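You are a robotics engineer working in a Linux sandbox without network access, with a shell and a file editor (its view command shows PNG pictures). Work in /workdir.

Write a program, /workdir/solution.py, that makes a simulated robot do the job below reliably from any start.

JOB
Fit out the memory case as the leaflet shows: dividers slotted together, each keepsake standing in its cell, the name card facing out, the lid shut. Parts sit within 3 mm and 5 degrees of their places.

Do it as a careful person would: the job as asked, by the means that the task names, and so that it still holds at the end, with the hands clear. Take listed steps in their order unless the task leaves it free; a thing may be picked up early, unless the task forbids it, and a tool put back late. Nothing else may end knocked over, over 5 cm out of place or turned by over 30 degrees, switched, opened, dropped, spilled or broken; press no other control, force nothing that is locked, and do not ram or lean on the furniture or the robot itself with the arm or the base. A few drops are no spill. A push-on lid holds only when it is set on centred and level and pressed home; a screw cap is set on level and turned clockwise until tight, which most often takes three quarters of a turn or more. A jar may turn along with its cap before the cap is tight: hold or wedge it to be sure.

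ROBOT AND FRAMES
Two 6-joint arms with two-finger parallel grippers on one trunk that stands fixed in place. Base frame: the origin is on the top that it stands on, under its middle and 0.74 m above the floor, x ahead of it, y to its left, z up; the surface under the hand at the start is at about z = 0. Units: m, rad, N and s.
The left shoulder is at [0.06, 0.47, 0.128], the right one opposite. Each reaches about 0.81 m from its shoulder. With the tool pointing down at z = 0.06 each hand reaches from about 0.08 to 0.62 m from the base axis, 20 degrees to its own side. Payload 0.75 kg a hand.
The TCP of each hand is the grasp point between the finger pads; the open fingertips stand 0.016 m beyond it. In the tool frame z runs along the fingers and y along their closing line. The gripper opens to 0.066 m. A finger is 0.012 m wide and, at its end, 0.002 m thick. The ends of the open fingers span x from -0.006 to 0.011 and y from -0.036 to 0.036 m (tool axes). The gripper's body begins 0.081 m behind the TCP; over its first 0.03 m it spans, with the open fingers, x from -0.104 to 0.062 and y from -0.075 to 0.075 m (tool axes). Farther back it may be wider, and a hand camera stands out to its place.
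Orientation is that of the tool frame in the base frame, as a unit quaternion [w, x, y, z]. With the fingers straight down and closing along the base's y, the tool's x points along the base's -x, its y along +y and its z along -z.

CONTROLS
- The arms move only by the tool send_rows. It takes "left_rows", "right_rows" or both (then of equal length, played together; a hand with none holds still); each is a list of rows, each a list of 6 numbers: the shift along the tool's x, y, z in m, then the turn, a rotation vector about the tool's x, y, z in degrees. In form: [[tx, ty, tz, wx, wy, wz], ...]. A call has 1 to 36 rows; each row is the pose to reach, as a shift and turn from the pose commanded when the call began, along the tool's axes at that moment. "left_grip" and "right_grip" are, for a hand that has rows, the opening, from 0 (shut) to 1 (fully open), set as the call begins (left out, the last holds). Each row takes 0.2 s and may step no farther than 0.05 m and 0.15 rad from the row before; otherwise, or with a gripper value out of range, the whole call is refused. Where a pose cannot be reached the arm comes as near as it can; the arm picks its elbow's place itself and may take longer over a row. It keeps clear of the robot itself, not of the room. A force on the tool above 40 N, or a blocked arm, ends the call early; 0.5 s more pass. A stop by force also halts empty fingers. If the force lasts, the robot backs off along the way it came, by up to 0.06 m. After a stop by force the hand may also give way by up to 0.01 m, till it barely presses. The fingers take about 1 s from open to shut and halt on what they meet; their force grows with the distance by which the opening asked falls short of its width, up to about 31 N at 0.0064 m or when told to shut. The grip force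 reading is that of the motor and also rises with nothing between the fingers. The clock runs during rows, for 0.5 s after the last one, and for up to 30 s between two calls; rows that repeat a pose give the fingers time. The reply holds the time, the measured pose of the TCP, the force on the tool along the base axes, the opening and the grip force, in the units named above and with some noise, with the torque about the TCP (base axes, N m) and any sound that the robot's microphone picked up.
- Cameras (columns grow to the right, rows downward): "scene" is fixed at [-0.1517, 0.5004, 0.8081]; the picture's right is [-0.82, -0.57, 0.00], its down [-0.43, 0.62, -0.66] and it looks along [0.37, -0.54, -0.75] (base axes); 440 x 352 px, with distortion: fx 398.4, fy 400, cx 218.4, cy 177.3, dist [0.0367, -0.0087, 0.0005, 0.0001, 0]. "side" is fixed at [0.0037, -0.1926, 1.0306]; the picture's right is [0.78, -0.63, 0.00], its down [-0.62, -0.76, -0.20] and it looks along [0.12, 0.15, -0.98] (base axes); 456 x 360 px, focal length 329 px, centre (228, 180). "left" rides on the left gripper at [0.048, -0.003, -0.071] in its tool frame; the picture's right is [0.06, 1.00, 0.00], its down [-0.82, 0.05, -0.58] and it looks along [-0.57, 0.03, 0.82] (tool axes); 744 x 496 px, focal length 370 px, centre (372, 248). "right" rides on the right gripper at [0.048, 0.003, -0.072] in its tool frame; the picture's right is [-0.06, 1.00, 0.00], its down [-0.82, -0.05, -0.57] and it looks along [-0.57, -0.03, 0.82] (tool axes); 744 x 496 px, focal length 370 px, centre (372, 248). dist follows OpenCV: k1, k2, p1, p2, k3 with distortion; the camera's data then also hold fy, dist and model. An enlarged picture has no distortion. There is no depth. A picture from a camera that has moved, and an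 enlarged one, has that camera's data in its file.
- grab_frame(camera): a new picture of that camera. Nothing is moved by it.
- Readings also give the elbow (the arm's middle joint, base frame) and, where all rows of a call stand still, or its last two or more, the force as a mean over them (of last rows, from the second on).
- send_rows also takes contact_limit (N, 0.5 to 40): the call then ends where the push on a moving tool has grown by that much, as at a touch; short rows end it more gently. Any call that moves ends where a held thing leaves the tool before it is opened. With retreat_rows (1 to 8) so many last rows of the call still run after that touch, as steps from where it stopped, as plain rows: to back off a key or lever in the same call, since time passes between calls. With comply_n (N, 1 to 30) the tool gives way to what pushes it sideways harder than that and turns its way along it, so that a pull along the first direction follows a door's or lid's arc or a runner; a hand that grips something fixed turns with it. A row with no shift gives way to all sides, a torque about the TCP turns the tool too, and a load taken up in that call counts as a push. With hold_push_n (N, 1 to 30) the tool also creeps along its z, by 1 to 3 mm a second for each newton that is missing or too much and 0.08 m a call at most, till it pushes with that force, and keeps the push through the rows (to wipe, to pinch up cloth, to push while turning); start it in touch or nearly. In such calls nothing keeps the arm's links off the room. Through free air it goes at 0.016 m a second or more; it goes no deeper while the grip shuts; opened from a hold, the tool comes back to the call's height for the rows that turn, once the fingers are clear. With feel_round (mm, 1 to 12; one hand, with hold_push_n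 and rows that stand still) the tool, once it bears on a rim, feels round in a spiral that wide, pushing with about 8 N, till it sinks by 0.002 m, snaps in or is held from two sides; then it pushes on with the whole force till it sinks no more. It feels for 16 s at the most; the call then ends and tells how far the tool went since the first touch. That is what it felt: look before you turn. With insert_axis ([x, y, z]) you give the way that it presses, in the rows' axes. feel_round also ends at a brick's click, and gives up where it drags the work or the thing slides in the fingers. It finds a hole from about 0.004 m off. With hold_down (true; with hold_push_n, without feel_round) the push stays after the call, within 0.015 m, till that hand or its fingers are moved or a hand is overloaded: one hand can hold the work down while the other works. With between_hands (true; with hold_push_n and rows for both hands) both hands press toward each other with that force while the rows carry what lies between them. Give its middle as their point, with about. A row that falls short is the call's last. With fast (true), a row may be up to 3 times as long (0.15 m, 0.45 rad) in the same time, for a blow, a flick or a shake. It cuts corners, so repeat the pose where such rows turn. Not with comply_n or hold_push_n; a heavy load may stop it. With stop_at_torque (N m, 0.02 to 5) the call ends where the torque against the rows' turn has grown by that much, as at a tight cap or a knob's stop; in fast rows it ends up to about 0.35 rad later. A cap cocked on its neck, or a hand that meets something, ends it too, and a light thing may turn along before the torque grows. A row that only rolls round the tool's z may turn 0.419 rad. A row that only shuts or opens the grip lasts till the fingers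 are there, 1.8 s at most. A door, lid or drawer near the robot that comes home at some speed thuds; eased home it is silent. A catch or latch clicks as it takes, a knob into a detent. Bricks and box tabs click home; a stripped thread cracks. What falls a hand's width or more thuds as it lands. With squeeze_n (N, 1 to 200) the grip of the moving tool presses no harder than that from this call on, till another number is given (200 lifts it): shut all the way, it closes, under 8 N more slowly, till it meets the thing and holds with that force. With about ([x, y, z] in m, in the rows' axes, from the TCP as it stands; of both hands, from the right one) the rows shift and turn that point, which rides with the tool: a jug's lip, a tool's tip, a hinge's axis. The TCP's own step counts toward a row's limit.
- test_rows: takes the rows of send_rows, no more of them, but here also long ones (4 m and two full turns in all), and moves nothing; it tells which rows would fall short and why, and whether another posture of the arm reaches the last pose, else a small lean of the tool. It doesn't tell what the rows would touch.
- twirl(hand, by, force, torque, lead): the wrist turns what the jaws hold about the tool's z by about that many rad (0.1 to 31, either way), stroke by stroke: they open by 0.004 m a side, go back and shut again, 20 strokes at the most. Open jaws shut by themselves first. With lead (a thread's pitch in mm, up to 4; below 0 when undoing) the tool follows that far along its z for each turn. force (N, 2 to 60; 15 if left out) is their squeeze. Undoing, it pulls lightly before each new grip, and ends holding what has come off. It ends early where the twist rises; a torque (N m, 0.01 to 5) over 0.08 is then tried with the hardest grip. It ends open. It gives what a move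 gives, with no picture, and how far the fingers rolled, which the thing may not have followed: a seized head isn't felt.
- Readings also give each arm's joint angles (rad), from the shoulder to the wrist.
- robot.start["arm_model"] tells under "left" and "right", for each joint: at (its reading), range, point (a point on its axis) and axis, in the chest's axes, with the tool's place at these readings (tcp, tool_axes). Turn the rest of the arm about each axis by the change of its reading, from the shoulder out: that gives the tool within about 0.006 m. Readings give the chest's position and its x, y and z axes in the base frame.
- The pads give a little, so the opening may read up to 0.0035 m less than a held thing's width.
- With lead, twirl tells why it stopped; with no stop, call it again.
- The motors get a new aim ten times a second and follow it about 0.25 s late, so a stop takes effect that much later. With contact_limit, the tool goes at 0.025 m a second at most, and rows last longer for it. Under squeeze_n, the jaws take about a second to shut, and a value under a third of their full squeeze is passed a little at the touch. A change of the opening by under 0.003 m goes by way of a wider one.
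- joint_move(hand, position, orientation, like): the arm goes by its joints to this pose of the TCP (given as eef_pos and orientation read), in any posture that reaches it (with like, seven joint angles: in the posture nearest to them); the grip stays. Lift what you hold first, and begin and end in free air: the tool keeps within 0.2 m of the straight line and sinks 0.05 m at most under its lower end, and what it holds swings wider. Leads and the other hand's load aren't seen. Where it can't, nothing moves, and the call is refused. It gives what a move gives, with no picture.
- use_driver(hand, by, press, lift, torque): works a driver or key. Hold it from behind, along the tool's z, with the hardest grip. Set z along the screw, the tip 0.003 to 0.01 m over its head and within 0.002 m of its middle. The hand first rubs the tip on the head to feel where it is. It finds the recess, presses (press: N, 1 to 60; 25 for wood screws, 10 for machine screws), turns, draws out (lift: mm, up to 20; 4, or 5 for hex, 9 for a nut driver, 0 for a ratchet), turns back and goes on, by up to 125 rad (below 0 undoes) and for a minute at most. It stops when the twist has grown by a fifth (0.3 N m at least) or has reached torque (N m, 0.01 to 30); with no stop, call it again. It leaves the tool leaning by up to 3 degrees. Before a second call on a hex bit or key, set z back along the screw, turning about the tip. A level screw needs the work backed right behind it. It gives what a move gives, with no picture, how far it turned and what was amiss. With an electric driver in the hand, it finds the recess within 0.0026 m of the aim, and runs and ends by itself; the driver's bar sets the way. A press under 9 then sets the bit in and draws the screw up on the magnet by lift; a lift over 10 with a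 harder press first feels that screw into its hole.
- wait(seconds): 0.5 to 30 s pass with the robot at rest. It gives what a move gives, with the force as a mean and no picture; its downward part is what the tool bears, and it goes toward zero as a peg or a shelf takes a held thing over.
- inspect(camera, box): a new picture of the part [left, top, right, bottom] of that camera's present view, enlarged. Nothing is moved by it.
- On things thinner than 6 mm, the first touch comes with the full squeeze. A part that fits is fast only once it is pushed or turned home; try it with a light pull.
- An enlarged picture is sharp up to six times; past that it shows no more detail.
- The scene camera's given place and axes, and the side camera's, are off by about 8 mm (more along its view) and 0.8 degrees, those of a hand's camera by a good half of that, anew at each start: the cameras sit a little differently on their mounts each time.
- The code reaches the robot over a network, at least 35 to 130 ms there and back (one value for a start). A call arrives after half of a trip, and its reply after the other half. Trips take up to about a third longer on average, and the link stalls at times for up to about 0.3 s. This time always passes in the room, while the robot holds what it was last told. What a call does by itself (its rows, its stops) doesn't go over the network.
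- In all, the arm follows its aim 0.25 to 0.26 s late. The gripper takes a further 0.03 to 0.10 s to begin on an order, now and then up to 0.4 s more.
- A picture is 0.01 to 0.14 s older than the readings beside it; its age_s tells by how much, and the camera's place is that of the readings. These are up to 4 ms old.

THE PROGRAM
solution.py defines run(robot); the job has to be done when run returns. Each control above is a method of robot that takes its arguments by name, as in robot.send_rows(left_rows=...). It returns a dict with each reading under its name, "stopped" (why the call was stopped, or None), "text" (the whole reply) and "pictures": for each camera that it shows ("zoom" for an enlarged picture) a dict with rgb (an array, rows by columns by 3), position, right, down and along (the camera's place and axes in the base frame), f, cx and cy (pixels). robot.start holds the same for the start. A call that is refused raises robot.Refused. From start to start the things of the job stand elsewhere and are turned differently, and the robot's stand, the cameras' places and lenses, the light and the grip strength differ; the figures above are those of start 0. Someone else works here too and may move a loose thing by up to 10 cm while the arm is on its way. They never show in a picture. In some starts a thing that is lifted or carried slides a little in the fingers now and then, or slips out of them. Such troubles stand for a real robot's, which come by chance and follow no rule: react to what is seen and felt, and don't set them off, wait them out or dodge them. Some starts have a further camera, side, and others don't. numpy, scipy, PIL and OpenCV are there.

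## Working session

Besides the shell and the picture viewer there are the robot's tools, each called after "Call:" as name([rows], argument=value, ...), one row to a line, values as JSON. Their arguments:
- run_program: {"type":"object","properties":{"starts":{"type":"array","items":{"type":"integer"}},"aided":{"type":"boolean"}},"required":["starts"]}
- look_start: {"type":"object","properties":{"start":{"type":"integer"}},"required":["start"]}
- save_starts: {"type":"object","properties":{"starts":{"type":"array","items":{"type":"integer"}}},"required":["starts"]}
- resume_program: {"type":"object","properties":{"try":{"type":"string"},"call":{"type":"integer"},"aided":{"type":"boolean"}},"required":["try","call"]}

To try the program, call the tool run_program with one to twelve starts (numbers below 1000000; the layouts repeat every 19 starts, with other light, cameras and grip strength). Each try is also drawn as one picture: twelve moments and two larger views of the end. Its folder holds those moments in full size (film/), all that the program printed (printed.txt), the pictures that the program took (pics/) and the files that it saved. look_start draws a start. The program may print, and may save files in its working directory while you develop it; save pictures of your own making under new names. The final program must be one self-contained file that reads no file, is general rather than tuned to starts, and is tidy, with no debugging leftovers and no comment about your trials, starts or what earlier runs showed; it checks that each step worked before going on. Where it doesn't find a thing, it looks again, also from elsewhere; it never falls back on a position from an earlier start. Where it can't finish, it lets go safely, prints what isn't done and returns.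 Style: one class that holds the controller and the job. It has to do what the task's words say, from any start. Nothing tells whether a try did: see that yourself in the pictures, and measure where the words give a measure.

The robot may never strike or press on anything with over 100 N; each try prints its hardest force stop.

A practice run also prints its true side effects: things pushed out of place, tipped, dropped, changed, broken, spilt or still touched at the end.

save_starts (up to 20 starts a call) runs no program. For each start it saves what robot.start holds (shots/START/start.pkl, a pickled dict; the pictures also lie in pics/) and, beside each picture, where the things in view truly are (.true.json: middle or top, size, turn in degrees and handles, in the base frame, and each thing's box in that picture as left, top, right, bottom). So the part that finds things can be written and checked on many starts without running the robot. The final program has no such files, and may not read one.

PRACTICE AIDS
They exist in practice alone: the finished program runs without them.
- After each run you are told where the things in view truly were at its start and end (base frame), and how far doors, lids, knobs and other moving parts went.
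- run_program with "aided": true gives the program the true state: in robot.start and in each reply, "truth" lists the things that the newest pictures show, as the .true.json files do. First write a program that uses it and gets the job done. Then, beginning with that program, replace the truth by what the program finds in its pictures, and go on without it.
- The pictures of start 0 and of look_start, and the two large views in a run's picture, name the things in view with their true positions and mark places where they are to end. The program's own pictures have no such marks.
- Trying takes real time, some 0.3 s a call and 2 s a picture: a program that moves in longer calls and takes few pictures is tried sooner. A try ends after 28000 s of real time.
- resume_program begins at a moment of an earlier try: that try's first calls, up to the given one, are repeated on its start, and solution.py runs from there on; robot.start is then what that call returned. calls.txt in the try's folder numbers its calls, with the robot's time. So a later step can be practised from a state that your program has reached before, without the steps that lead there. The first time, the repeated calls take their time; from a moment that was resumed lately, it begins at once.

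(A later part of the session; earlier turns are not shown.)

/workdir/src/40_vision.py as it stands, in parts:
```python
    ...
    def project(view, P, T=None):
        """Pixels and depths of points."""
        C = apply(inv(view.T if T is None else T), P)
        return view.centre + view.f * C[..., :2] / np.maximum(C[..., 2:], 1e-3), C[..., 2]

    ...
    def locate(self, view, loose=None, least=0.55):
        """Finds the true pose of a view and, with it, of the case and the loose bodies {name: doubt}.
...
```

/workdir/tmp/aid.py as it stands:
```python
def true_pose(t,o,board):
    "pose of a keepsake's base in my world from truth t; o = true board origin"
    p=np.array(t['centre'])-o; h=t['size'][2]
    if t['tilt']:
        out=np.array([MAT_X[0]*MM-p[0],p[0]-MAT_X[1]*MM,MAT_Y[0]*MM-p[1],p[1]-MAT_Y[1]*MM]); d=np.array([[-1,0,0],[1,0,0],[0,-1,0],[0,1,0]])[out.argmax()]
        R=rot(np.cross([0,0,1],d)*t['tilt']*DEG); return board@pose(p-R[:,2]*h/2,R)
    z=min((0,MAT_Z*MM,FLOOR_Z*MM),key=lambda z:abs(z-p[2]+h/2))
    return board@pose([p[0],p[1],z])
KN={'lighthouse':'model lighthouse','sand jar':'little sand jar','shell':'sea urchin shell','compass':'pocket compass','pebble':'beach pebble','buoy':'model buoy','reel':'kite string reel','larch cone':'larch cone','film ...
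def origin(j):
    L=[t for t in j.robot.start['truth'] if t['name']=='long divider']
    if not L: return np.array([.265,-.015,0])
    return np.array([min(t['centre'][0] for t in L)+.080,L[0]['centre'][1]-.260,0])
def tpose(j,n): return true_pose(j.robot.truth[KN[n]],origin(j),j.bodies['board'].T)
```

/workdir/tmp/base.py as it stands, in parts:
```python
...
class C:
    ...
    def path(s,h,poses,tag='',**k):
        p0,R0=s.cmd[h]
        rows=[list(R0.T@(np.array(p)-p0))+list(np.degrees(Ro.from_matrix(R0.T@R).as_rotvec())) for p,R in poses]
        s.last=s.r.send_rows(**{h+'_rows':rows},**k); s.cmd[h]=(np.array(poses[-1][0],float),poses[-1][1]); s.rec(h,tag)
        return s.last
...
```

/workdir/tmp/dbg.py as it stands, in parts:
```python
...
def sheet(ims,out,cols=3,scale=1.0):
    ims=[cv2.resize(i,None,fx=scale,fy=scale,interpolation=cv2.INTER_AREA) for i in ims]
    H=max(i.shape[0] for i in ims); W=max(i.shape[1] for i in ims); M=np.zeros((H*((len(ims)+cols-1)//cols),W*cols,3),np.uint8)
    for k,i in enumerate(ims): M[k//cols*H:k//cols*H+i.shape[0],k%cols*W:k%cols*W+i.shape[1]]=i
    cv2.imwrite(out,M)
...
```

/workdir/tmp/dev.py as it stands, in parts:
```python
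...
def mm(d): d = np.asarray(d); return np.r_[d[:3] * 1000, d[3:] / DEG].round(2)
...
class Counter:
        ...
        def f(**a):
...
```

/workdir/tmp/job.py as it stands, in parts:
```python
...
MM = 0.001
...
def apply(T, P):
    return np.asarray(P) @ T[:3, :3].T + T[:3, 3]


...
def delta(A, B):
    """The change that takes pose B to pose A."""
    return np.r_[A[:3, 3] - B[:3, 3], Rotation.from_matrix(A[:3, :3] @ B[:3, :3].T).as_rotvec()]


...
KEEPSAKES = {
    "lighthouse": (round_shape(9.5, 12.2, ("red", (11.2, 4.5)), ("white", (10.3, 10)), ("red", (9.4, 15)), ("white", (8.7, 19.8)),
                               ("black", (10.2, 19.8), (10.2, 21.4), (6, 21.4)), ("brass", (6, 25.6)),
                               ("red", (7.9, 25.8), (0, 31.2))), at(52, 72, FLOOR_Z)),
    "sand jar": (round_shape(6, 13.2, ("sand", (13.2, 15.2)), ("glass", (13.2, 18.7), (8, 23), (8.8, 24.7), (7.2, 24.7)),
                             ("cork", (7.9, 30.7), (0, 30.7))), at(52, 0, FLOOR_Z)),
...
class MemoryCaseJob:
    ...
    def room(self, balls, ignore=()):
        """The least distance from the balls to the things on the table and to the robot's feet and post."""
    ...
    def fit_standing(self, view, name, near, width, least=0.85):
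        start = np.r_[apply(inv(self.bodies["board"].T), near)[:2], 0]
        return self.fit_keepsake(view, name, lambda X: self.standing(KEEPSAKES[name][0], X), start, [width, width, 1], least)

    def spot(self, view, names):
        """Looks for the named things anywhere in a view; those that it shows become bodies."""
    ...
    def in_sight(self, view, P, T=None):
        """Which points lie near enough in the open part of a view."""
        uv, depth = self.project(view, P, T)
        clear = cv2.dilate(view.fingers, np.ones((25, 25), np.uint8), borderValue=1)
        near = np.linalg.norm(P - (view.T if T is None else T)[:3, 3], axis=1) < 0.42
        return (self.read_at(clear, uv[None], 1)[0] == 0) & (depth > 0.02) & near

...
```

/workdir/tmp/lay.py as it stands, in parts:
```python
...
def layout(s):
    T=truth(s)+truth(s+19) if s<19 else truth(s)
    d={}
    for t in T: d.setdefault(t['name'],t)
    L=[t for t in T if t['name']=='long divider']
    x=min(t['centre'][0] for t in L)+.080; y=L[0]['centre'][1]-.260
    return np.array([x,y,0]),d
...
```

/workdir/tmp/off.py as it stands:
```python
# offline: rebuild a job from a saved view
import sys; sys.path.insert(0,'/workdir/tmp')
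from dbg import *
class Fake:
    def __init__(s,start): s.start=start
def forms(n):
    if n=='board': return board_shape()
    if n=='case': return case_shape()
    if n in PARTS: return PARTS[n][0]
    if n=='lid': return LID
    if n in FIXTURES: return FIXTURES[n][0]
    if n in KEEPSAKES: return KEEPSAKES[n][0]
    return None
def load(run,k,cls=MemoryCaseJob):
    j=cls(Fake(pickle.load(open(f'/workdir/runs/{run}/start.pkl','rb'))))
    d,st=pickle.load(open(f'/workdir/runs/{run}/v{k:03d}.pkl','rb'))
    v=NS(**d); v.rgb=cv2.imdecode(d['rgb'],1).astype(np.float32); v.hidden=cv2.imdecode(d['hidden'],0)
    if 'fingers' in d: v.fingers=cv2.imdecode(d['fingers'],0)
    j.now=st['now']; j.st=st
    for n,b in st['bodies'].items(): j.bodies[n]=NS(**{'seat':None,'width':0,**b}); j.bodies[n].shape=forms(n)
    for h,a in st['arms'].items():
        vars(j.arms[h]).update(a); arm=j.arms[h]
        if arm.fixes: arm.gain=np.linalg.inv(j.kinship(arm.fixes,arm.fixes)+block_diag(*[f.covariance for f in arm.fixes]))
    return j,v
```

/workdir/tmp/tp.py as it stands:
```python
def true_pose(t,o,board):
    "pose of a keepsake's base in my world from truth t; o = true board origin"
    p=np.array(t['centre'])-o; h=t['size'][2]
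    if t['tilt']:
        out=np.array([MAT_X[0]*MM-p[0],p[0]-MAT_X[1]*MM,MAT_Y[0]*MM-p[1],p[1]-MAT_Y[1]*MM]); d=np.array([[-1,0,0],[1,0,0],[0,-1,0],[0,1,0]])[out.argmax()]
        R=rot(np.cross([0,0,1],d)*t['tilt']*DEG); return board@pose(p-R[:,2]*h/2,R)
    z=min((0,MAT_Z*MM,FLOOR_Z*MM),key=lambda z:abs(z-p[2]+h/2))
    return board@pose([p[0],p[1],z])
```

Call:
run_program(starts=[12,13,14,15,16,17], aided=true)

```text
start 12: the program ran to its end; ended at 92 s after 35 calls; force stops 0; side effects: mem long1 is still touched; picture: runs/018_start12/film.png
truly, at the start (base frame, m): long divider middle [0.185, 0.245, 0.021], turned -90.0 degrees; short divider middle [0.185, -0.245, 0.021], turned -90.0 degrees; long divider middle [0.232, 0.245, 0.021], turned -90.0 degrees; short divider middle [0.232, -0.245, 0.021], turned -90.0 degrees; model lighthouse middle [0.245, -0.358, 0.022], turned 51.0 degrees; little sand jar middle [0.398, -0.286, 0.022], turned 175.0 degrees; sea urchin shell middle [0.12, 0.035, 0.011], turned 34.0 degrees; pocket compass middle [0.345, -0.383, 0.013], turned 24.0 degrees; beach pebble middle [0.335, -0.224, 0.016], turned -122.0 degrees; model buoy middle [0.306, -0.313, 0.021], turned 67.0 degrees; kite string reel middle [0.506, -0.298, 0.013], turned -129.0 degrees; larch cone middle [0.14, -0.244, 0.018], turned -92.0 degrees; green-topped film tub middle [0.408, -0.192, 0.021], turned 5.0 degrees; glazed lid middle [0.345, 0.308, 0.021], turned 92.0 degrees; seaside name card middle [0.285, -0.21, 0.022], turned -90.0 degrees; memory case middle [0.262, -0.015, 0.028], turned -90.0 degrees
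truly, at the end (base frame, m): long divider middle [0.185, 0.245, 0.021], turned -90.0 degrees; short divider middle [0.185, -0.245, 0.021], turned -90.0 degrees; long divider middle [0.289, -0.012, 0.069], turned -90.0 degrees; short divider middle [0.232, -0.245, 0.021], turned -90.0 degrees; model lighthouse middle [0.245, -0.358, 0.022], turned 51.0 degrees; little sand jar middle [0.398, -0.286, 0.022], turned 175.0 degrees; sea urchin shell middle [0.12, 0.035, 0.011], turned 34.0 degrees; pocket compass middle [0.345, -0.383, 0.013], turned 24.0 degrees; beach pebble middle [0.335, -0.224, 0.016], turned -122.0 degrees; model buoy middle [0.306, -0.313, 0.021], turned 67.0 degrees; kite string reel middle [0.506, -0.298, 0.013], turned -129.0 degrees; larch cone middle [0.14, -0.244, 0.018], turned -92.0 degrees; green-topped film tub middle [0.408, -0.192, 0.021], turned 5.0 degrees; glazed lid middle [0.345, 0.308, 0.021], turned 92.0 degrees; seaside name card middle [0.285, -0.21, 0.022], turned -90.0 degrees; memory case middle [0.262, -0.015, 0.028], turned -90.0 degrees
   spot v3 left  [('shell', ([0.0, 0.2, 0.0], 'tilt', 0))]
   spot v4 right  [('lighthouse', ([0.2, -0.2, 0.0], 'tilt', 0)), ('compass', ([-0.2, 0.3, 0.0], 'tilt', 0)), ('pebble', ([0.0, -0.7, 0.0], 'tilt', 0)), ('buoy', ([0.1, 0.1, 0.0], 'tilt', 0)), ('film tub', ([0.5, 0.3, 0.0], 'tilt', 0))]
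   spot v7 left  [('lid', ([-0.5, -0.1, 0.6], 'tilt', 0))]
   spot v8 left  []
   spot v9 left  []
   spot v10 right  []
   spot v11 right  [('sand jar', ([-0.3, 0.0, 0.0], 'tilt', 0)), ('larch cone', ([-0.1, 0.2, 0.1], 'tilt', 34))]
   spot v12 right  []
   spot v13 right  []
   spot v14 right  [('reel', ([0.2, 0.3, 0.0], 'tilt', 0))]
far long divider call 23 t 68.8
   grasp 0.0034 26.0 [-0.19  0.    0.34  0.1   0.15 -0.07]
      support [124. 142.]
Traceback (most recent call last):
  File "solution.py", line 1659, in run
    try: main(j)
         ~~~~^^^
  File "solution.py", line 1701, in main
    def main(j): j.run()
                 ~~~~~^^
  File "solution.py", line 1586, in run
    self.do_step(to_do[0])
    ~~~~~~~~~~~~^^^^^^^^^^
  File "solution.py", line 1699, in _step
    j.stage=name; print(name,'call',j.robot.n,'t',j.now['time']); return MemoryCaseJob.do_step(j,name)
                                                                         ~~~~~~~~~~~~~~~~~~~~~^^^^^^^^
  File "solution.py", line 1573, in do_step
    return step(name)
  File "solution.py", line 1354, in fit_part
    (self.lower_card if part.shape is CARD else self.lower_divider)(hand, name, seat)
    ~~~~~~~~~~~~~~~~~~~~~~~~~~~~~~~~~~~~~~~~~~~~~~~~~~~~~~~~~~~~~~~^^^^^^^^^^^^^^^^^^
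  File "solution.py", line 1302, in lower_divider
    self.measure_part(hand, name)
    ~~~~~~~~~~~~~~~~~^^^^^^^^^^^^
  File "solution.py", line 1273, in measure_part
    print("      own", np.round(sup or 0, 2), "change", mm(delta(inv(before) @ part.grasp, np.eye(4))), "y", round(part.grasp[1, 3] * 1000, 2))
                                ^^^^^^^^
ValueError: The truth value of an array with more than one element is ambiguous. Use a.any() or a.all()

calls 35 views 17 robot time 90.9 real 174

start 13: the program ran to its end; ended at 86 s after 35 calls; force stops 0; side effects: mem long1 is still touched; picture: runs/018_start13/film.png
truly, at the start (base frame, m): long divider middle [0.185, 0.245, 0.021], turned -90.0 degrees; short divider middle [0.185, -0.245, 0.021], turned -90.0 degrees; long divider middle [0.232, 0.245, 0.021], turned -90.0 degrees; short divider middle [0.232, -0.245, 0.021], turned -90.0 degrees; model lighthouse middle [0.1, -0.155, 0.016], turned 146.0 degrees; little sand jar middle [0.41, -0.052, 0.022], turned -98.0 degrees; sea urchin shell middle [0.401, -0.115, 0.017], turned 80.0 degrees; pocket compass middle [0.06, -0.254, 0.007], turned -20.0 degrees; beach pebble middle [0.411, -0.295, 0.016], turned -146.0 degrees; model buoy middle [0.403, -0.216, 0.021], turned 63.0 degrees; kite string reel middle [0.523, -0.246, 0.013], turned -115.0 degrees; larch cone middle [0.394, -0.4, 0.018], turned -81.0 degrees; green-topped film tub middle [0.109, -0.012, 0.015], turned 98.0 degrees; glazed lid middle [0.358, 0.25, 0.021], turned -90.0 degrees; seaside name card middle [0.285, -0.21, 0.022], turned -90.0 degrees; memory case middle [0.262, -0.015, 0.028], turned -90.0 degrees
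truly, at the end (base frame, m): long divider middle [0.185, 0.245, 0.021], turned -90.0 degrees; short divider middle [0.185, -0.245, 0.021], turned -90.0 degrees; long divider middle [0.292, -0.011, 0.07], turned -90.0 degrees; short divider middle [0.232, -0.245, 0.021], turned -90.0 degrees; model lighthouse middle [0.1, -0.155, 0.016], turned 146.0 degrees; little sand jar middle [0.41, -0.052, 0.022], turned -98.0 degrees; sea urchin shell middle [0.401, -0.115, 0.017], turned 80.0 degrees; pocket compass middle [0.06, -0.254, 0.007], turned -20.0 degrees; beach pebble middle [0.411, -0.295, 0.016], turned -146.0 degrees; model buoy middle [0.403, -0.216, 0.021], turned 63.0 degrees; kite string reel middle [0.523, -0.246, 0.013], turned -115.0 degrees; larch cone middle [0.394, -0.4, 0.018], turned -81.0 degrees; green-topped film tub middle [0.109, -0.012, 0.015], turned 98.0 degrees; glazed lid middle [0.358, 0.25, 0.021], turned -90.0 degrees; seaside name card middle [0.285, -0.21, 0.022], turned -90.0 degrees; memory case middle [0.262, -0.015, 0.028], turned -90.0 degrees
   spot v3 left  [('lid', ([0.1, -0.0, -0.3], 'tilt', 0)), ('sand jar', ([-1.1, 1.1, 0.0], 'tilt', 0)), ('shell', ([-0.3, 0.3, 0.0], 'tilt', 0)), ('film tub', ([0.4, 0.3, 0.0], 'tilt', 0))]
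   spot v4 right  []
   spot v7 right  [('buoy', ([0.1, -0.2, 0.0], 'tilt', 0)), ('larch cone', ([-0.7, 1.8, 1.1], 'tilt', 36))]
   spot v8 right  [('pebble', ([425.9, -358.0, 6.0], 'tilt', 0))]
   spot v9 right  [('lighthouse', ([-0.4, 0.1, 0.0], 'tilt', 0))]
   spot v10 left  []
   spot v11 left  []
   spot v12 left  [('compass', ([-0.0, 0.8, 0.0], 'tilt', 0))]
   spot v13 right  [('reel', ([-0.6, 0.1, 0.0], 'tilt', 0))]
far long divider call 22 t 64.6
   grasp 0.0032 21.6 [-0.05  0.   -0.31 -0.07  0.01 -0.21]
      support [135. 173.]
Traceback (most recent call last):
  File "solution.py", line 1659, in run
    try: main(j)
         ~~~~^^^
  File "solution.py", line 1701, in main
    def main(j): j.run()
                 ~~~~~^^
  File "solution.py", line 1586, in run
    self.do_step(to_do[0])
    ~~~~~~~~~~~~^^^^^^^^^^
  File "solution.py", line 1699, in _step
    j.stage=name; print(name,'call',j.robot.n,'t',j.now['time']); return MemoryCaseJob.do_step(j,name)
                                                                         ~~~~~~~~~~~~~~~~~~~~~^^^^^^^^
  File "solution.py", line 1573, in do_step
    return step(name)
  File "solution.py", line 1354, in fit_part
    (self.lower_card if part.shape is CARD else self.lower_divider)(hand, name, seat)
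    ~~~~~~~~~~~~~~~~~~~~~~~~~~~~~~~~~~~~~~~~~~~~~~~~~~~~~~~~~~~~~~~^^^^^^^^^^^^^^^^^^
  File "solution.py", line 1302, in lower_divider
    self.measure_part(hand, name)
    ~~~~~~~~~~~~~~~~~^^^^^^^^^^^^
  File "solution.py", line 1273, in measure_part
    print("      own", np.round(sup or 0, 2), "change", mm(delta(inv(before) @ part.grasp, np.eye(4))), "y", round(part.grasp[1, 3] * 1000, 2))
                                ^^^^^^^^
ValueError: The truth value of an array with more than one element is ambiguous. Use a.any() or a.all()

calls 35 views 16 robot time 85.3 real 156

start 14: the program ran to its end; ended at 150 s after 62 calls; force stops 0; side effects: mem long1 is still touched; picture: runs/018_start14/film.png
truly, at the start (base frame, m): long divider middle [0.185, 0.245, 0.021], turned -90.0 degrees; short divider middle [0.185, -0.245, 0.021], turned -90.0 degrees; long divider middle [0.232, 0.245, 0.021], turned -90.0 degrees; short divider middle [0.232, -0.245, 0.021], turned -90.0 degrees; model lighthouse middle [0.14, -0.246, 0.019], turned 94.0 degrees; little sand jar middle [0.152, -0.16, 0.022], turned 82.0 degrees; sea urchin shell middle [0.412, 0.08, 0.017], turned 170.0 degrees; pocket compass middle [0.28, -0.273, 0.013], turned 106.0 degrees; beach pebble middle [0.445, -0.066, 0.016], turned 158.0 degrees; model buoy middle [0.401, -0.311, 0.021], turned -144.0 degrees; kite string reel middle [0.22, -0.351, 0.019], turned -83.0 degrees; larch cone middle [0.381, -0.239, 0.022], turned 35.0 degrees; green-topped film tub middle [0.412, 0.012, 0.021], turned 50.0 degrees; glazed lid middle [0.358, 0.25, 0.021], turned -90.0 degrees; seaside name card middle [0.285, -0.21, 0.022], turned -90.0 degrees; memory case middle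 [0.262, -0.015, 0.028], turned -90.0 degrees
truly, at the end (base frame, m): long divider middle [0.185, 0.245, 0.021], turned -90.0 degrees; short divider middle [0.185, -0.245, 0.021], turned -90.0 degrees; long divider middle [0.295, -0.012, 0.071], turned -89.0 degrees; short divider middle [0.232, -0.245, 0.021], turned -90.0 degrees; model lighthouse middle [0.14, -0.246, 0.019], turned 94.0 degrees; little sand jar middle [0.152, -0.16, 0.022], turned 82.0 degrees; sea urchin shell middle [0.412, 0.08, 0.017], turned 170.0 degrees; pocket compass middle [0.28, -0.273, 0.013], turned 106.0 degrees; beach pebble middle [0.445, -0.066, 0.016], turned 158.0 degrees; model buoy middle [0.401, -0.311, 0.021], turned -144.0 degrees; kite string reel middle [0.22, -0.351, 0.019], turned -83.0 degrees; larch cone middle [0.381, -0.239, 0.022], turned 35.0 degrees; green-topped film tub middle [0.412, 0.012, 0.021], turned 50.0 degrees; glazed lid middle [0.358, 0.25, 0.021], turned -90.0 degrees; seaside name card middle [0.285, -0.21, 0.022], turned -90.0 degrees; memory case middle [0.262, -0.015, 0.028], turned -90.0 degrees
   spot v3 left  [('lid', ([-0.1, 0.0, 0.1], 'tilt', 0)), ('shell', ([-0.4, -0.1, 0.0], 'tilt', 0)), ('pebble', ([-1.8, -0.0, 0.0], 'tilt', 0)), ('film tub', ([-0.0, 0.4, 0.0], 'tilt', 0))]
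   spot v4 right  [('compass', ([-0.4, 0.5, 0.0], 'tilt', 0)), ('reel', ([0.1, 0.2, 0.0], 'tilt', 0))]
   spot v7 right  [('larch cone', ([0.1, 0.2, 0.0], 'tilt', 0))]
   spot v8 right  []
   spot v9 right  []
   spot v10 left  []
   spot v11 left  []
   spot v12 left  [('lighthouse', ([-0.5, 0.0, 0.2], 'tilt', 20))]
   spot v13 left  []
   spot v14 right  [('buoy', ([-0.1, -0.3, 0.0], 'tilt', 0))]
   spot v15 right  []
   spot v16 right  []
   spot v17 right  []
   spot v18 left  []
   spot v19 left  []
   spot v20 left  []
   spot v21 left  []
   spot v22 right  []
   spot v23 right  []
   spot v24 right  []
   spot v25 left  []
   spot v26 left  []
far long divider call 51 t 132.4
   grasp 0.0033 25.6 [-0.28  0.   -0.68 -0.11  0.02 -0.04]
      support [119. 133.]
Traceback (most recent call last):
  File "solution.py", line 1659, in run
    try: main(j)
         ~~~~^^^
  File "solution.py", line 1701, in main
    def main(j): j.run()
                 ~~~~~^^
  File "solution.py", line 1586, in run
    self.do_step(to_do[0])
    ~~~~~~~~~~~~^^^^^^^^^^
  File "solution.py", line 1699, in _step
    j.stage=name; print(name,'call',j.robot.n,'t',j.now['time']); return MemoryCaseJob.do_step(j,name)
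                                                                         ~~~~~~~~~~~~~~~~~~~~~^^^^^^^^
  File "solution.py", line 1573, in do_step
    return step(name)
  File "solution.py", line 1354, in fit_part
    (self.lower_card if part.shape is CARD else self.lower_divider)(hand, name, seat)
    ~~~~~~~~~~~~~~~~~~~~~~~~~~~~~~~~~~~~~~~~~~~~~~~~~~~~~~~~~~~~~~~^^^^^^^^^^^^^^^^^^
  File "solution.py", line 1302, in lower_divider
    self.measure_part(hand, name)
    ~~~~~~~~~~~~~~~~~^^^^^^^^^^^^
  File "solution.py", line 1273, in measure_part
    print("      own", np.round(sup or 0, 2), "change", mm(delta(inv(before) @ part.grasp, np.eye(4))), "y", round(part.grasp[1, 3] * 1000, 2))
                                ^^^^^^^^
ValueError: The truth value of an array with more than one element is ambiguous. Use a.any() or a.all()

calls 62 views 29 robot time 149.5 real 253

start 15: the program ran to its end; ended at 68 s after 27 calls; force stops 0; side effects: mem long1 is still touched; picture: runs/018_start15/film.png
truly, at the start (base frame, m): long divider middle [0.185, 0.245, 0.021], turned -90.0 degrees; short divider middle [0.185, -0.245, 0.021], turned -90.0 degrees; long divider middle [0.232, 0.245, 0.021], turned -90.0 degrees; short divider middle [0.232, -0.245, 0.021], turned -90.0 degrees; model lighthouse middle [0.52, -0.257, 0.016], turned 127.0 degrees; little sand jar middle [0.139, 0.022, 0.019], turned 111.0 degrees; sea urchin shell middle [0.412, 0.08, 0.017], turned 170.0 degrees; pocket compass middle [0.41, -0.299, 0.013], turned 21.0 degrees; beach pebble middle [0.412, -0.056, 0.016], turned -110.0 degrees; model buoy middle [0.346, -0.388, 0.021], turned -22.0 degrees; kite string reel middle [0.304, -0.272, 0.019], turned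 57.0 degrees; larch cone middle [0.101, -0.183, 0.016], turned 89.0 degrees; green-topped film tub middle [0.103, 0.095, 0.015], turned -165.0 degrees; glazed lid middle [0.336, 0.291, 0.021], turned -88.0 degrees; seaside name card middle [0.285, -0.21, 0.022], turned -90.0 degrees; memory case middle [0.262, -0.015, 0.028], turned -90.0 degrees
truly, at the end (base frame, m): long divider middle [0.185, 0.245, 0.021], turned -90.0 degrees; short divider middle [0.185, -0.245, 0.021], turned -90.0 degrees; long divider middle [0.292, -0.012, 0.069], turned -90.0 degrees; short divider middle [0.232, -0.245, 0.021], turned -90.0 degrees; model lighthouse middle [0.52, -0.257, 0.016], turned 127.0 degrees; little sand jar middle [0.139, 0.022, 0.019], turned 111.0 degrees; sea urchin shell middle [0.412, 0.08, 0.017], turned 170.0 degrees; pocket compass middle [0.41, -0.299, 0.013], turned 21.0 degrees; beach pebble middle [0.412, -0.056, 0.016], turned -110.0 degrees; model buoy middle [0.346, -0.388, 0.021], turned -22.0 degrees; kite string reel middle [0.304, -0.272, 0.019], turned 57.0 degrees; larch cone middle [0.101, -0.183, 0.016], turned 89.0 degrees; green-topped film tub middle [0.103, 0.095, 0.015], turned -165.0 degrees; glazed lid middle [0.336, 0.291, 0.021], turned -88.0 degrees; seaside name card middle [0.285, -0.21, 0.022], turned -90.0 degrees; memory case middle [0.262, -0.015, 0.028], turned -90.0 degrees
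   spot v3 left  [('sand jar', ([1.6, 0.1, 0.7], 'tilt', 19)), ('shell', ([-0.5, -0.1, 0.0], 'tilt', 0)), ('pebble', ([-0.9, 0.7, 0.0], 'tilt', 0))]
   spot v4 right  [('buoy', ([-0.0, 0.1, 0.0], 'tilt', 0))]
   spot v7 left  [('lid', ([-0.1, -0.2, -0.2], 'tilt', 0)), ('film tub', ([-0.0, 0.4, 0.0], 'tilt', 0))]
   spot v8 left  [('larch cone', ([0.5, 0.1, 0.0], 'tilt', 0))]
   spot v9 left  []
   spot v10 right  [('compass', ([-0.7, 0.1, 0.0], 'tilt', 0)), ('reel', ([0.2, 0.2, 0.0], 'tilt', 0))]
   spot v11 right  [('lighthouse', ([-0.0, -0.1, 0.0], 'tilt', 0))]
far long divider call 17 t 49.1
   grasp 0.0031 32.0 [ 0.19  0.    0.36  0.1   0.09 -0.07]
      support [91. 98.]
Traceback (most recent call last):
  File "solution.py", line 1659, in run
    try: main(j)
         ~~~~^^^
  File "solution.py", line 1701, in main
    def main(j): j.run()
                 ~~~~~^^
  File "solution.py", line 1586, in run
    self.do_step(to_do[0])
    ~~~~~~~~~~~~^^^^^^^^^^
  File "solution.py", line 1699, in _step
    j.stage=name; print(name,'call',j.robot.n,'t',j.now['time']); return MemoryCaseJob.do_step(j,name)
                                                                         ~~~~~~~~~~~~~~~~~~~~~^^^^^^^^
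  File "solution.py", line 1573, in do_step
    return step(name)
  File "solution.py", line 1354, in fit_part
    (self.lower_card if part.shape is CARD else self.lower_divider)(hand, name, seat)
    ~~~~~~~~~~~~~~~~~~~~~~~~~~~~~~~~~~~~~~~~~~~~~~~~~~~~~~~~~~~~~~~^^^^^^^^^^^^^^^^^^
  File "solution.py", line 1302, in lower_divider
    self.measure_part(hand, name)
    ~~~~~~~~~~~~~~~~~^^^^^^^^^^^^
  File "solution.py", line 1273, in measure_part
    print("      own", np.round(sup or 0, 2), "change", mm(delta(inv(before) @ part.grasp, np.eye(4))), "y", round(part.grasp[1, 3] * 1000, 2))
                                ^^^^^^^^
ValueError: The truth value of an array with more than one element is ambiguous. Use a.any() or a.all()

calls 27 views 14 robot time 67.5 real 127

start 16: the program ran to its end; ended at 93 s after 40 calls; force stops 0; side effects: mem long1 is still touched; picture: runs/018_start16/film.png
truly, at the start (base frame, m): long divider middle [0.185, 0.195, 0.021], turned -90.0 degrees; short divider middle [0.185, -0.295, 0.021], turned -90.0 degrees; long divider middle [0.232, 0.195, 0.021], turned -90.0 degrees; short divider middle [0.232, -0.295, 0.021], turned -90.0 degrees; model lighthouse middle [0.315, -0.263, 0.022], turned -14.0 degrees; little sand jar middle [0.093, -0.217, 0.016], turned 30.0 degrees; sea urchin shell middle [0.42, 0.001, 0.017], turned -92.0 degrees; pocket compass middle [0.369, -0.418, 0.013], turned 149.0 degrees; beach pebble middle [0.438, -0.07, 0.016], turned -39.0 degrees; model buoy middle [0.285, -0.435, 0.021], turned -15.0 degrees; kite string reel middle [0.361, -0.338, 0.019], turned -105.0 degrees; larch cone middle [0.024, -0.307, 0.016], turned 148.0 degrees; green-topped film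 tub middle [0.516, -0.338, 0.015], turned 127.0 degrees; glazed lid middle [0.358, 0.2, 0.021], turned -90.0 degrees; seaside name card middle [0.285, -0.26, 0.022], turned -90.0 degrees; folded cream baby top middle [0.403, 0.686, 0.034], turned -89.0 degrees
truly, at the end (base frame, m): long divider middle [0.185, 0.195, 0.021], turned -90.0 degrees; short divider middle [0.185, -0.295, 0.021], turned -90.0 degrees; long divider middle [0.29, -0.064, 0.072], turned -91.0 degrees; short divider middle [0.232, -0.295, 0.021], turned -90.0 degrees; model lighthouse middle [0.315, -0.263, 0.022], turned -14.0 degrees; little sand jar middle [0.093, -0.217, 0.016], turned 30.0 degrees; sea urchin shell middle [0.42, 0.001, 0.017], turned -92.0 degrees; pocket compass middle [0.369, -0.418, 0.013], turned 149.0 degrees; beach pebble middle [0.438, -0.07, 0.016], turned -39.0 degrees; model buoy middle [0.285, -0.435, 0.021], turned -15.0 degrees; kite string reel middle [0.361, -0.338, 0.019], turned -105.0 degrees; larch cone middle [0.024, -0.307, 0.016], turned 148.0 degrees; green-topped film tub middle [0.516, -0.338, 0.015], turned 127.0 degrees; glazed lid middle [0.358, 0.2, 0.021], turned -90.0 degrees; seaside name card middle [0.285, -0.26, 0.022], turned -90.0 degrees; memory case middle [0.262, -0.065, 0.028], turned -90.0 degrees
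   spot v3 left  [('lid', ([-0.2, 0.3, 0.1], 'tilt', 0)), ('shell', ([0.2, -0.0, 0.0], 'tilt', 0)), ('pebble', ([-0.4, -0.2, 0.0], 'tilt', 0))]
   spot v4 right  [('lighthouse', ([0.4, 0.0, 0.0], 'tilt', 0)), ('buoy', ([0.1, 0.0, 0.0], 'tilt', 0))]
   spot v7 left  []
   spot v8 left  [('sand jar', ([0.1, 0.4, 0.0], 'tilt', 0))]
   spot v9 left  []
   spot v10 right  [('compass', ([-0.4, 0.4, 0.0], 'tilt', 0)), ('reel', ([-0.1, 0.1, 0.0], 'tilt', 0)), ('film tub', ([-0.0, 0.4, 0.0], 'tilt', 0))]
   spot v11 right  []
   spot v12 left  []
   spot v13 left  []
   spot v14 left  []
   spot v15 right  [('larch cone', ([-0.2, -0.1, 0.0], 'tilt', 0))]
far long divider call 26 t 70.0
   grasp 0.0031 33.4 [ 0.58 -0.    0.5   0.5  -0.07 -0.3 ]
      support [121. 123.]
Traceback (most recent call last):
  File "solution.py", line 1659, in run
    try: main(j)
         ~~~~^^^
  File "solution.py", line 1701, in main
    def main(j): j.run()
                 ~~~~~^^
  File "solution.py", line 1586, in run
    self.do_step(to_do[0])
    ~~~~~~~~~~~~^^^^^^^^^^
  File "solution.py", line 1699, in _step
    j.stage=name; print(name,'call',j.robot.n,'t',j.now['time']); return MemoryCaseJob.do_step(j,name)
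                                                                         ~~~~~~~~~~~~~~~~~~~~~^^^^^^^^
  File "solution.py", line 1573, in do_step
    return step(name)
  File "solution.py", line 1354, in fit_part
    (self.lower_card if part.shape is CARD else self.lower_divider)(hand, name, seat)
    ~~~~~~~~~~~~~~~~~~~~~~~~~~~~~~~~~~~~~~~~~~~~~~~~~~~~~~~~~~~~~~~^^^^^^^^^^^^^^^^^^
  File "solution.py", line 1302, in lower_divider
    self.measure_part(hand, name)
    ~~~~~~~~~~~~~~~~~^^^^^^^^^^^^
  File "solution.py", line 1273, in measure_part
    print("      own", np.round(sup or 0, 2), "change", mm(delta(inv(before) @ part.grasp, np.eye(4))), "y", round(part.grasp[1, 3] * 1000, 2))
                                ^^^^^^^^
ValueError: The truth value of an array with more than one element is ambiguous. Use a.any() or a.all()

calls 40 views 18 robot time 91.8 real 168

start 17: the program ran to its end; ended at 52 s after 20 calls; force stops 0; side effects: mem long1 is still touched; picture: runs/018_start17/film.png
truly, at the start (base frame, m): long divider middle [0.185, 0.245, 0.021], turned -90.0 degrees; short divider middle [0.185, -0.245, 0.021], turned -90.0 degrees; long divider middle [0.232, 0.245, 0.021], turned -90.0 degrees; short divider middle [0.232, -0.245, 0.021], turned -90.0 degrees; model lighthouse middle [0.438, -0.044, 0.022], turned 82.0 degrees; little sand jar middle [-0.01, -0.212, 0.016], turned -55.0 degrees; sea urchin shell middle [0.381, 0.169, 0.017], turned -45.0 degrees; pocket compass middle [0.251, -0.353, 0.013], turned -8.0 degrees; beach pebble middle [0.433, -0.272, 0.016], turned 88.0 degrees; model buoy middle [0.378, -0.404, 0.017], turned 42.0 degrees; kite string reel middle [0.387, -0.087, 0.019], turned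 147.0 degrees; larch cone middle [0.414, 0.005, 0.022], turned -123.0 degrees; green-topped film tub middle [0.031, 0.12, 0.015], turned -139.0 degrees; glazed lid middle [0.386, 0.321, 0.021], turned 9.0 degrees; seaside name card middle [0.285, -0.21, 0.022], turned -90.0 degrees; memory case middle [0.262, -0.015, 0.028], turned -90.0 degrees
truly, at the end (base frame, m): long divider middle [0.185, 0.245, 0.021], turned -90.0 degrees; short divider middle [0.185, -0.245, 0.021], turned -90.0 degrees; long divider middle [0.291, -0.014, 0.071], turned -90.0 degrees; short divider middle [0.232, -0.245, 0.021], turned -90.0 degrees; model lighthouse middle [0.438, -0.044, 0.022], turned 82.0 degrees; little sand jar middle [-0.01, -0.212, 0.016], turned -55.0 degrees; sea urchin shell middle [0.381, 0.169, 0.017], turned -45.0 degrees; pocket compass middle [0.251, -0.353, 0.013], turned -8.0 degrees; beach pebble middle [0.433, -0.272, 0.016], turned 88.0 degrees; model buoy middle [0.378, -0.404, 0.017], turned 42.0 degrees; kite string reel middle [0.387, -0.087, 0.019], turned 147.0 degrees; larch cone middle [0.414, 0.005, 0.022], turned -123.0 degrees; green-topped film tub middle [0.031, 0.12, 0.015], turned -139.0 degrees; glazed lid middle [0.386, 0.321, 0.021], turned 9.0 degrees; seaside name card middle [0.285, -0.21, 0.022], turned -90.0 degrees; memory case middle [0.262, -0.015, 0.028], turned -90.0 degrees
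   spot v3 left  [('lighthouse', ([-0.1, 0.1, 0.0], 'tilt', 0)), ('shell', ([-0.5, -0.4, 0.0], 'tilt', 0)), ('reel', ([-0.9, 0.8, 0.0], 'tilt', 0)), ('larch cone', ([-0.5, 0.3, 0.0], 'tilt', 0))]
   spot v4 right  [('compass', ([-0.2, 0.5, 0.0], 'tilt', 0)), ('buoy', ([0.9, -3.4, -0.3], 'tilt', 13))]
   spot v7 left  [('lid', ([-0.8, 0.1, 1.2], 'tilt', 2)), ('film tub', ([0.2, 0.5, 0.0], 'tilt', 0))]
   spot v8 left  [('sand jar', ([0.1, 0.6, 0.0], 'tilt', 0)), ('pebble', ([468.3, -208.4, 6.0], 'tilt', 0))]
far long divider call 10 t 33.0
   grasp 0.003 32.6 [-0.37  0.   -0.99  0.   -0.08  0.02]
      support [122. 152.]
Traceback (most recent call last):
  File "solution.py", line 1659, in run
    try: main(j)
         ~~~~^^^
  File "solution.py", line 1701, in main
    def main(j): j.run()
                 ~~~~~^^
  File "solution.py", line 1586, in run
    self.do_step(to_do[0])
    ~~~~~~~~~~~~^^^^^^^^^^
  File "solution.py", line 1699, in _step
    j.stage=name; print(name,'call',j.robot.n,'t',j.now['time']); return MemoryCaseJob.do_step(j,name)
                                                                         ~~~~~~~~~~~~~~~~~~~~~^^^^^^^^
  File "solution.py", line 1573, in do_step
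    return step(name)
  File "solution.py", line 1354, in fit_part
    (self.lower_card if part.shape is CARD else self.lower_divider)(hand, name, seat)
    ~~~~~~~~~~~~~~~~~~~~~~~~~~~~~~~~~~~~~~~~~~~~~~~~~~~~~~~~~~~~~~~^^^^^^^^^^^^^^^^^^
  File "solution.py", line 1302, in lower_divider
    self.measure_part(hand, name)
    ~~~~~~~~~~~~~~~~~^^^^^^^^^^^^
  File "solution.py", line 1273, in measure_part
    print("      own", np.round(sup or 0, 2), "change", mm(delta(inv(before) @ part.grasp, np.eye(4))), "y", round(part.grasp[1, 3] * 1000, 2))
                                ^^^^^^^^
ValueError: The truth value of an array with more than one element is ambiguous. Use a.any() or a.all()

calls 20 views 11 robot time 51.2 real 111
```

```bash
cd /workdir && export OMP_NUM_THREADS=1 OPENBLAS_NUM_THREADS=1 && sed -i 's/np.round(sup or 0, 2)/sup/' src/50_parts.py && python3 build.py tmp/dev.py tmp/aid.py tmp/e7.py && cat > tmp/t25.py <<'E'
import sys; sys.path.insert(0,'/workdir/tmp')
from off import *; from lay import layout,KN
exec(open('/workdir/tmp/tp.py').read())
ims=[]
def show(j,v,n,T,c=(0,0,255)):
    im=v.rgb[...,::-1].astype(np.uint8).copy(); f=KEEPSAKES[n][0]
    cv2.polylines(im,[cv2.convexHull(j.project(v,apply(T,f.fine.points))[0].astype(np.int32))],True,c,1); ims.append(np.ascontiguousarray(im[::-1,::-1]))
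for run,k in (('018_start13',8),('018_start17',8)):
    j,v=load(run,k); j.locate(v); j.spot(v,['pebble']); print(j.fit_note, j.bodies['pebble'].T[:3,3] if 'pebble' in j.bodies else None)
    if 'pebble' in j.bodies: show(j,v,'pebble',j.bodies['pebble'].T)
o,d=layout(14)
for k in range(3,27):
    j,v=load('018_start14',k)
    if v.call==0 or 'board' not in j.bodies: continue
    T=true_pose(d['little sand jar'],o,j.bodies['board'].T)
    if not j.in_sight(v,T[:3,3][None]+[0,0,.015])[0]: continue
    j.locate(v); F=j.fit_standing(v,'sand jar',T[:3,3],4*MM); print(k,np.round(j.fit_note[1:],2),F if F is None else mm(delta(F,T)), F is not None and j.room(np.c_[apply(F, [[0, 0, 0.012]]), .0132 - 7 * MM], ['sand jar', "board"]))
    if len(ims)<6: show(j,v,'sand jar',T,(0,255,0))
sheet(ims,'tmp/a.png',3,.75)
E
python3 tmp/t25.py
```

```text
('pebble', np.float64(1012.6027414661943), np.float64(1.6045146372488206), np.float64(0.7673679511420816), np.float64(-208.95252532140103)) [-0.02   0.068  0.   ]
('pebble', np.float64(957.8094340685191), np.float64(1.7098882219284015), np.float64(0.6862270614515308), np.float64(-130.94982166882568)) [-0.032 -0.058  0.   ]
4 [1312.74    2.33    0.98  108.68] [ 0.11 -0.17  0.    0.    0.    0.  ] 0.02609551443584564
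9 [1319.79    1.77    1.   -191.06] [-0.25  0.08  0.    0.    0.    0.  ] 0.026510643189257017
12 [1722.44    2.37    1.    123.59] [ 0.1  -0.38  0.    0.    0.    0.  ] 0.026044912956326414
15 [1150.34    1.79    1.     83.32] [ 0.46 -0.11  0.    0.    0.    0.  ] 0.02578085878082929
21 [1747.65    2.38    1.    125.06] [ 0.08 -0.49  0.    0.    0.    0.  ] 0.02603751319498734
22 [1634.23    2.36    1.    324.66] [ 0.41 -0.3   0.    0.    0.    0.  ] 0.02577062763973823
24 [1156.91    1.86    1.    112.96] [0.5  0.01 0.   0.   0.   0.  ] 0.02578165722798002
```

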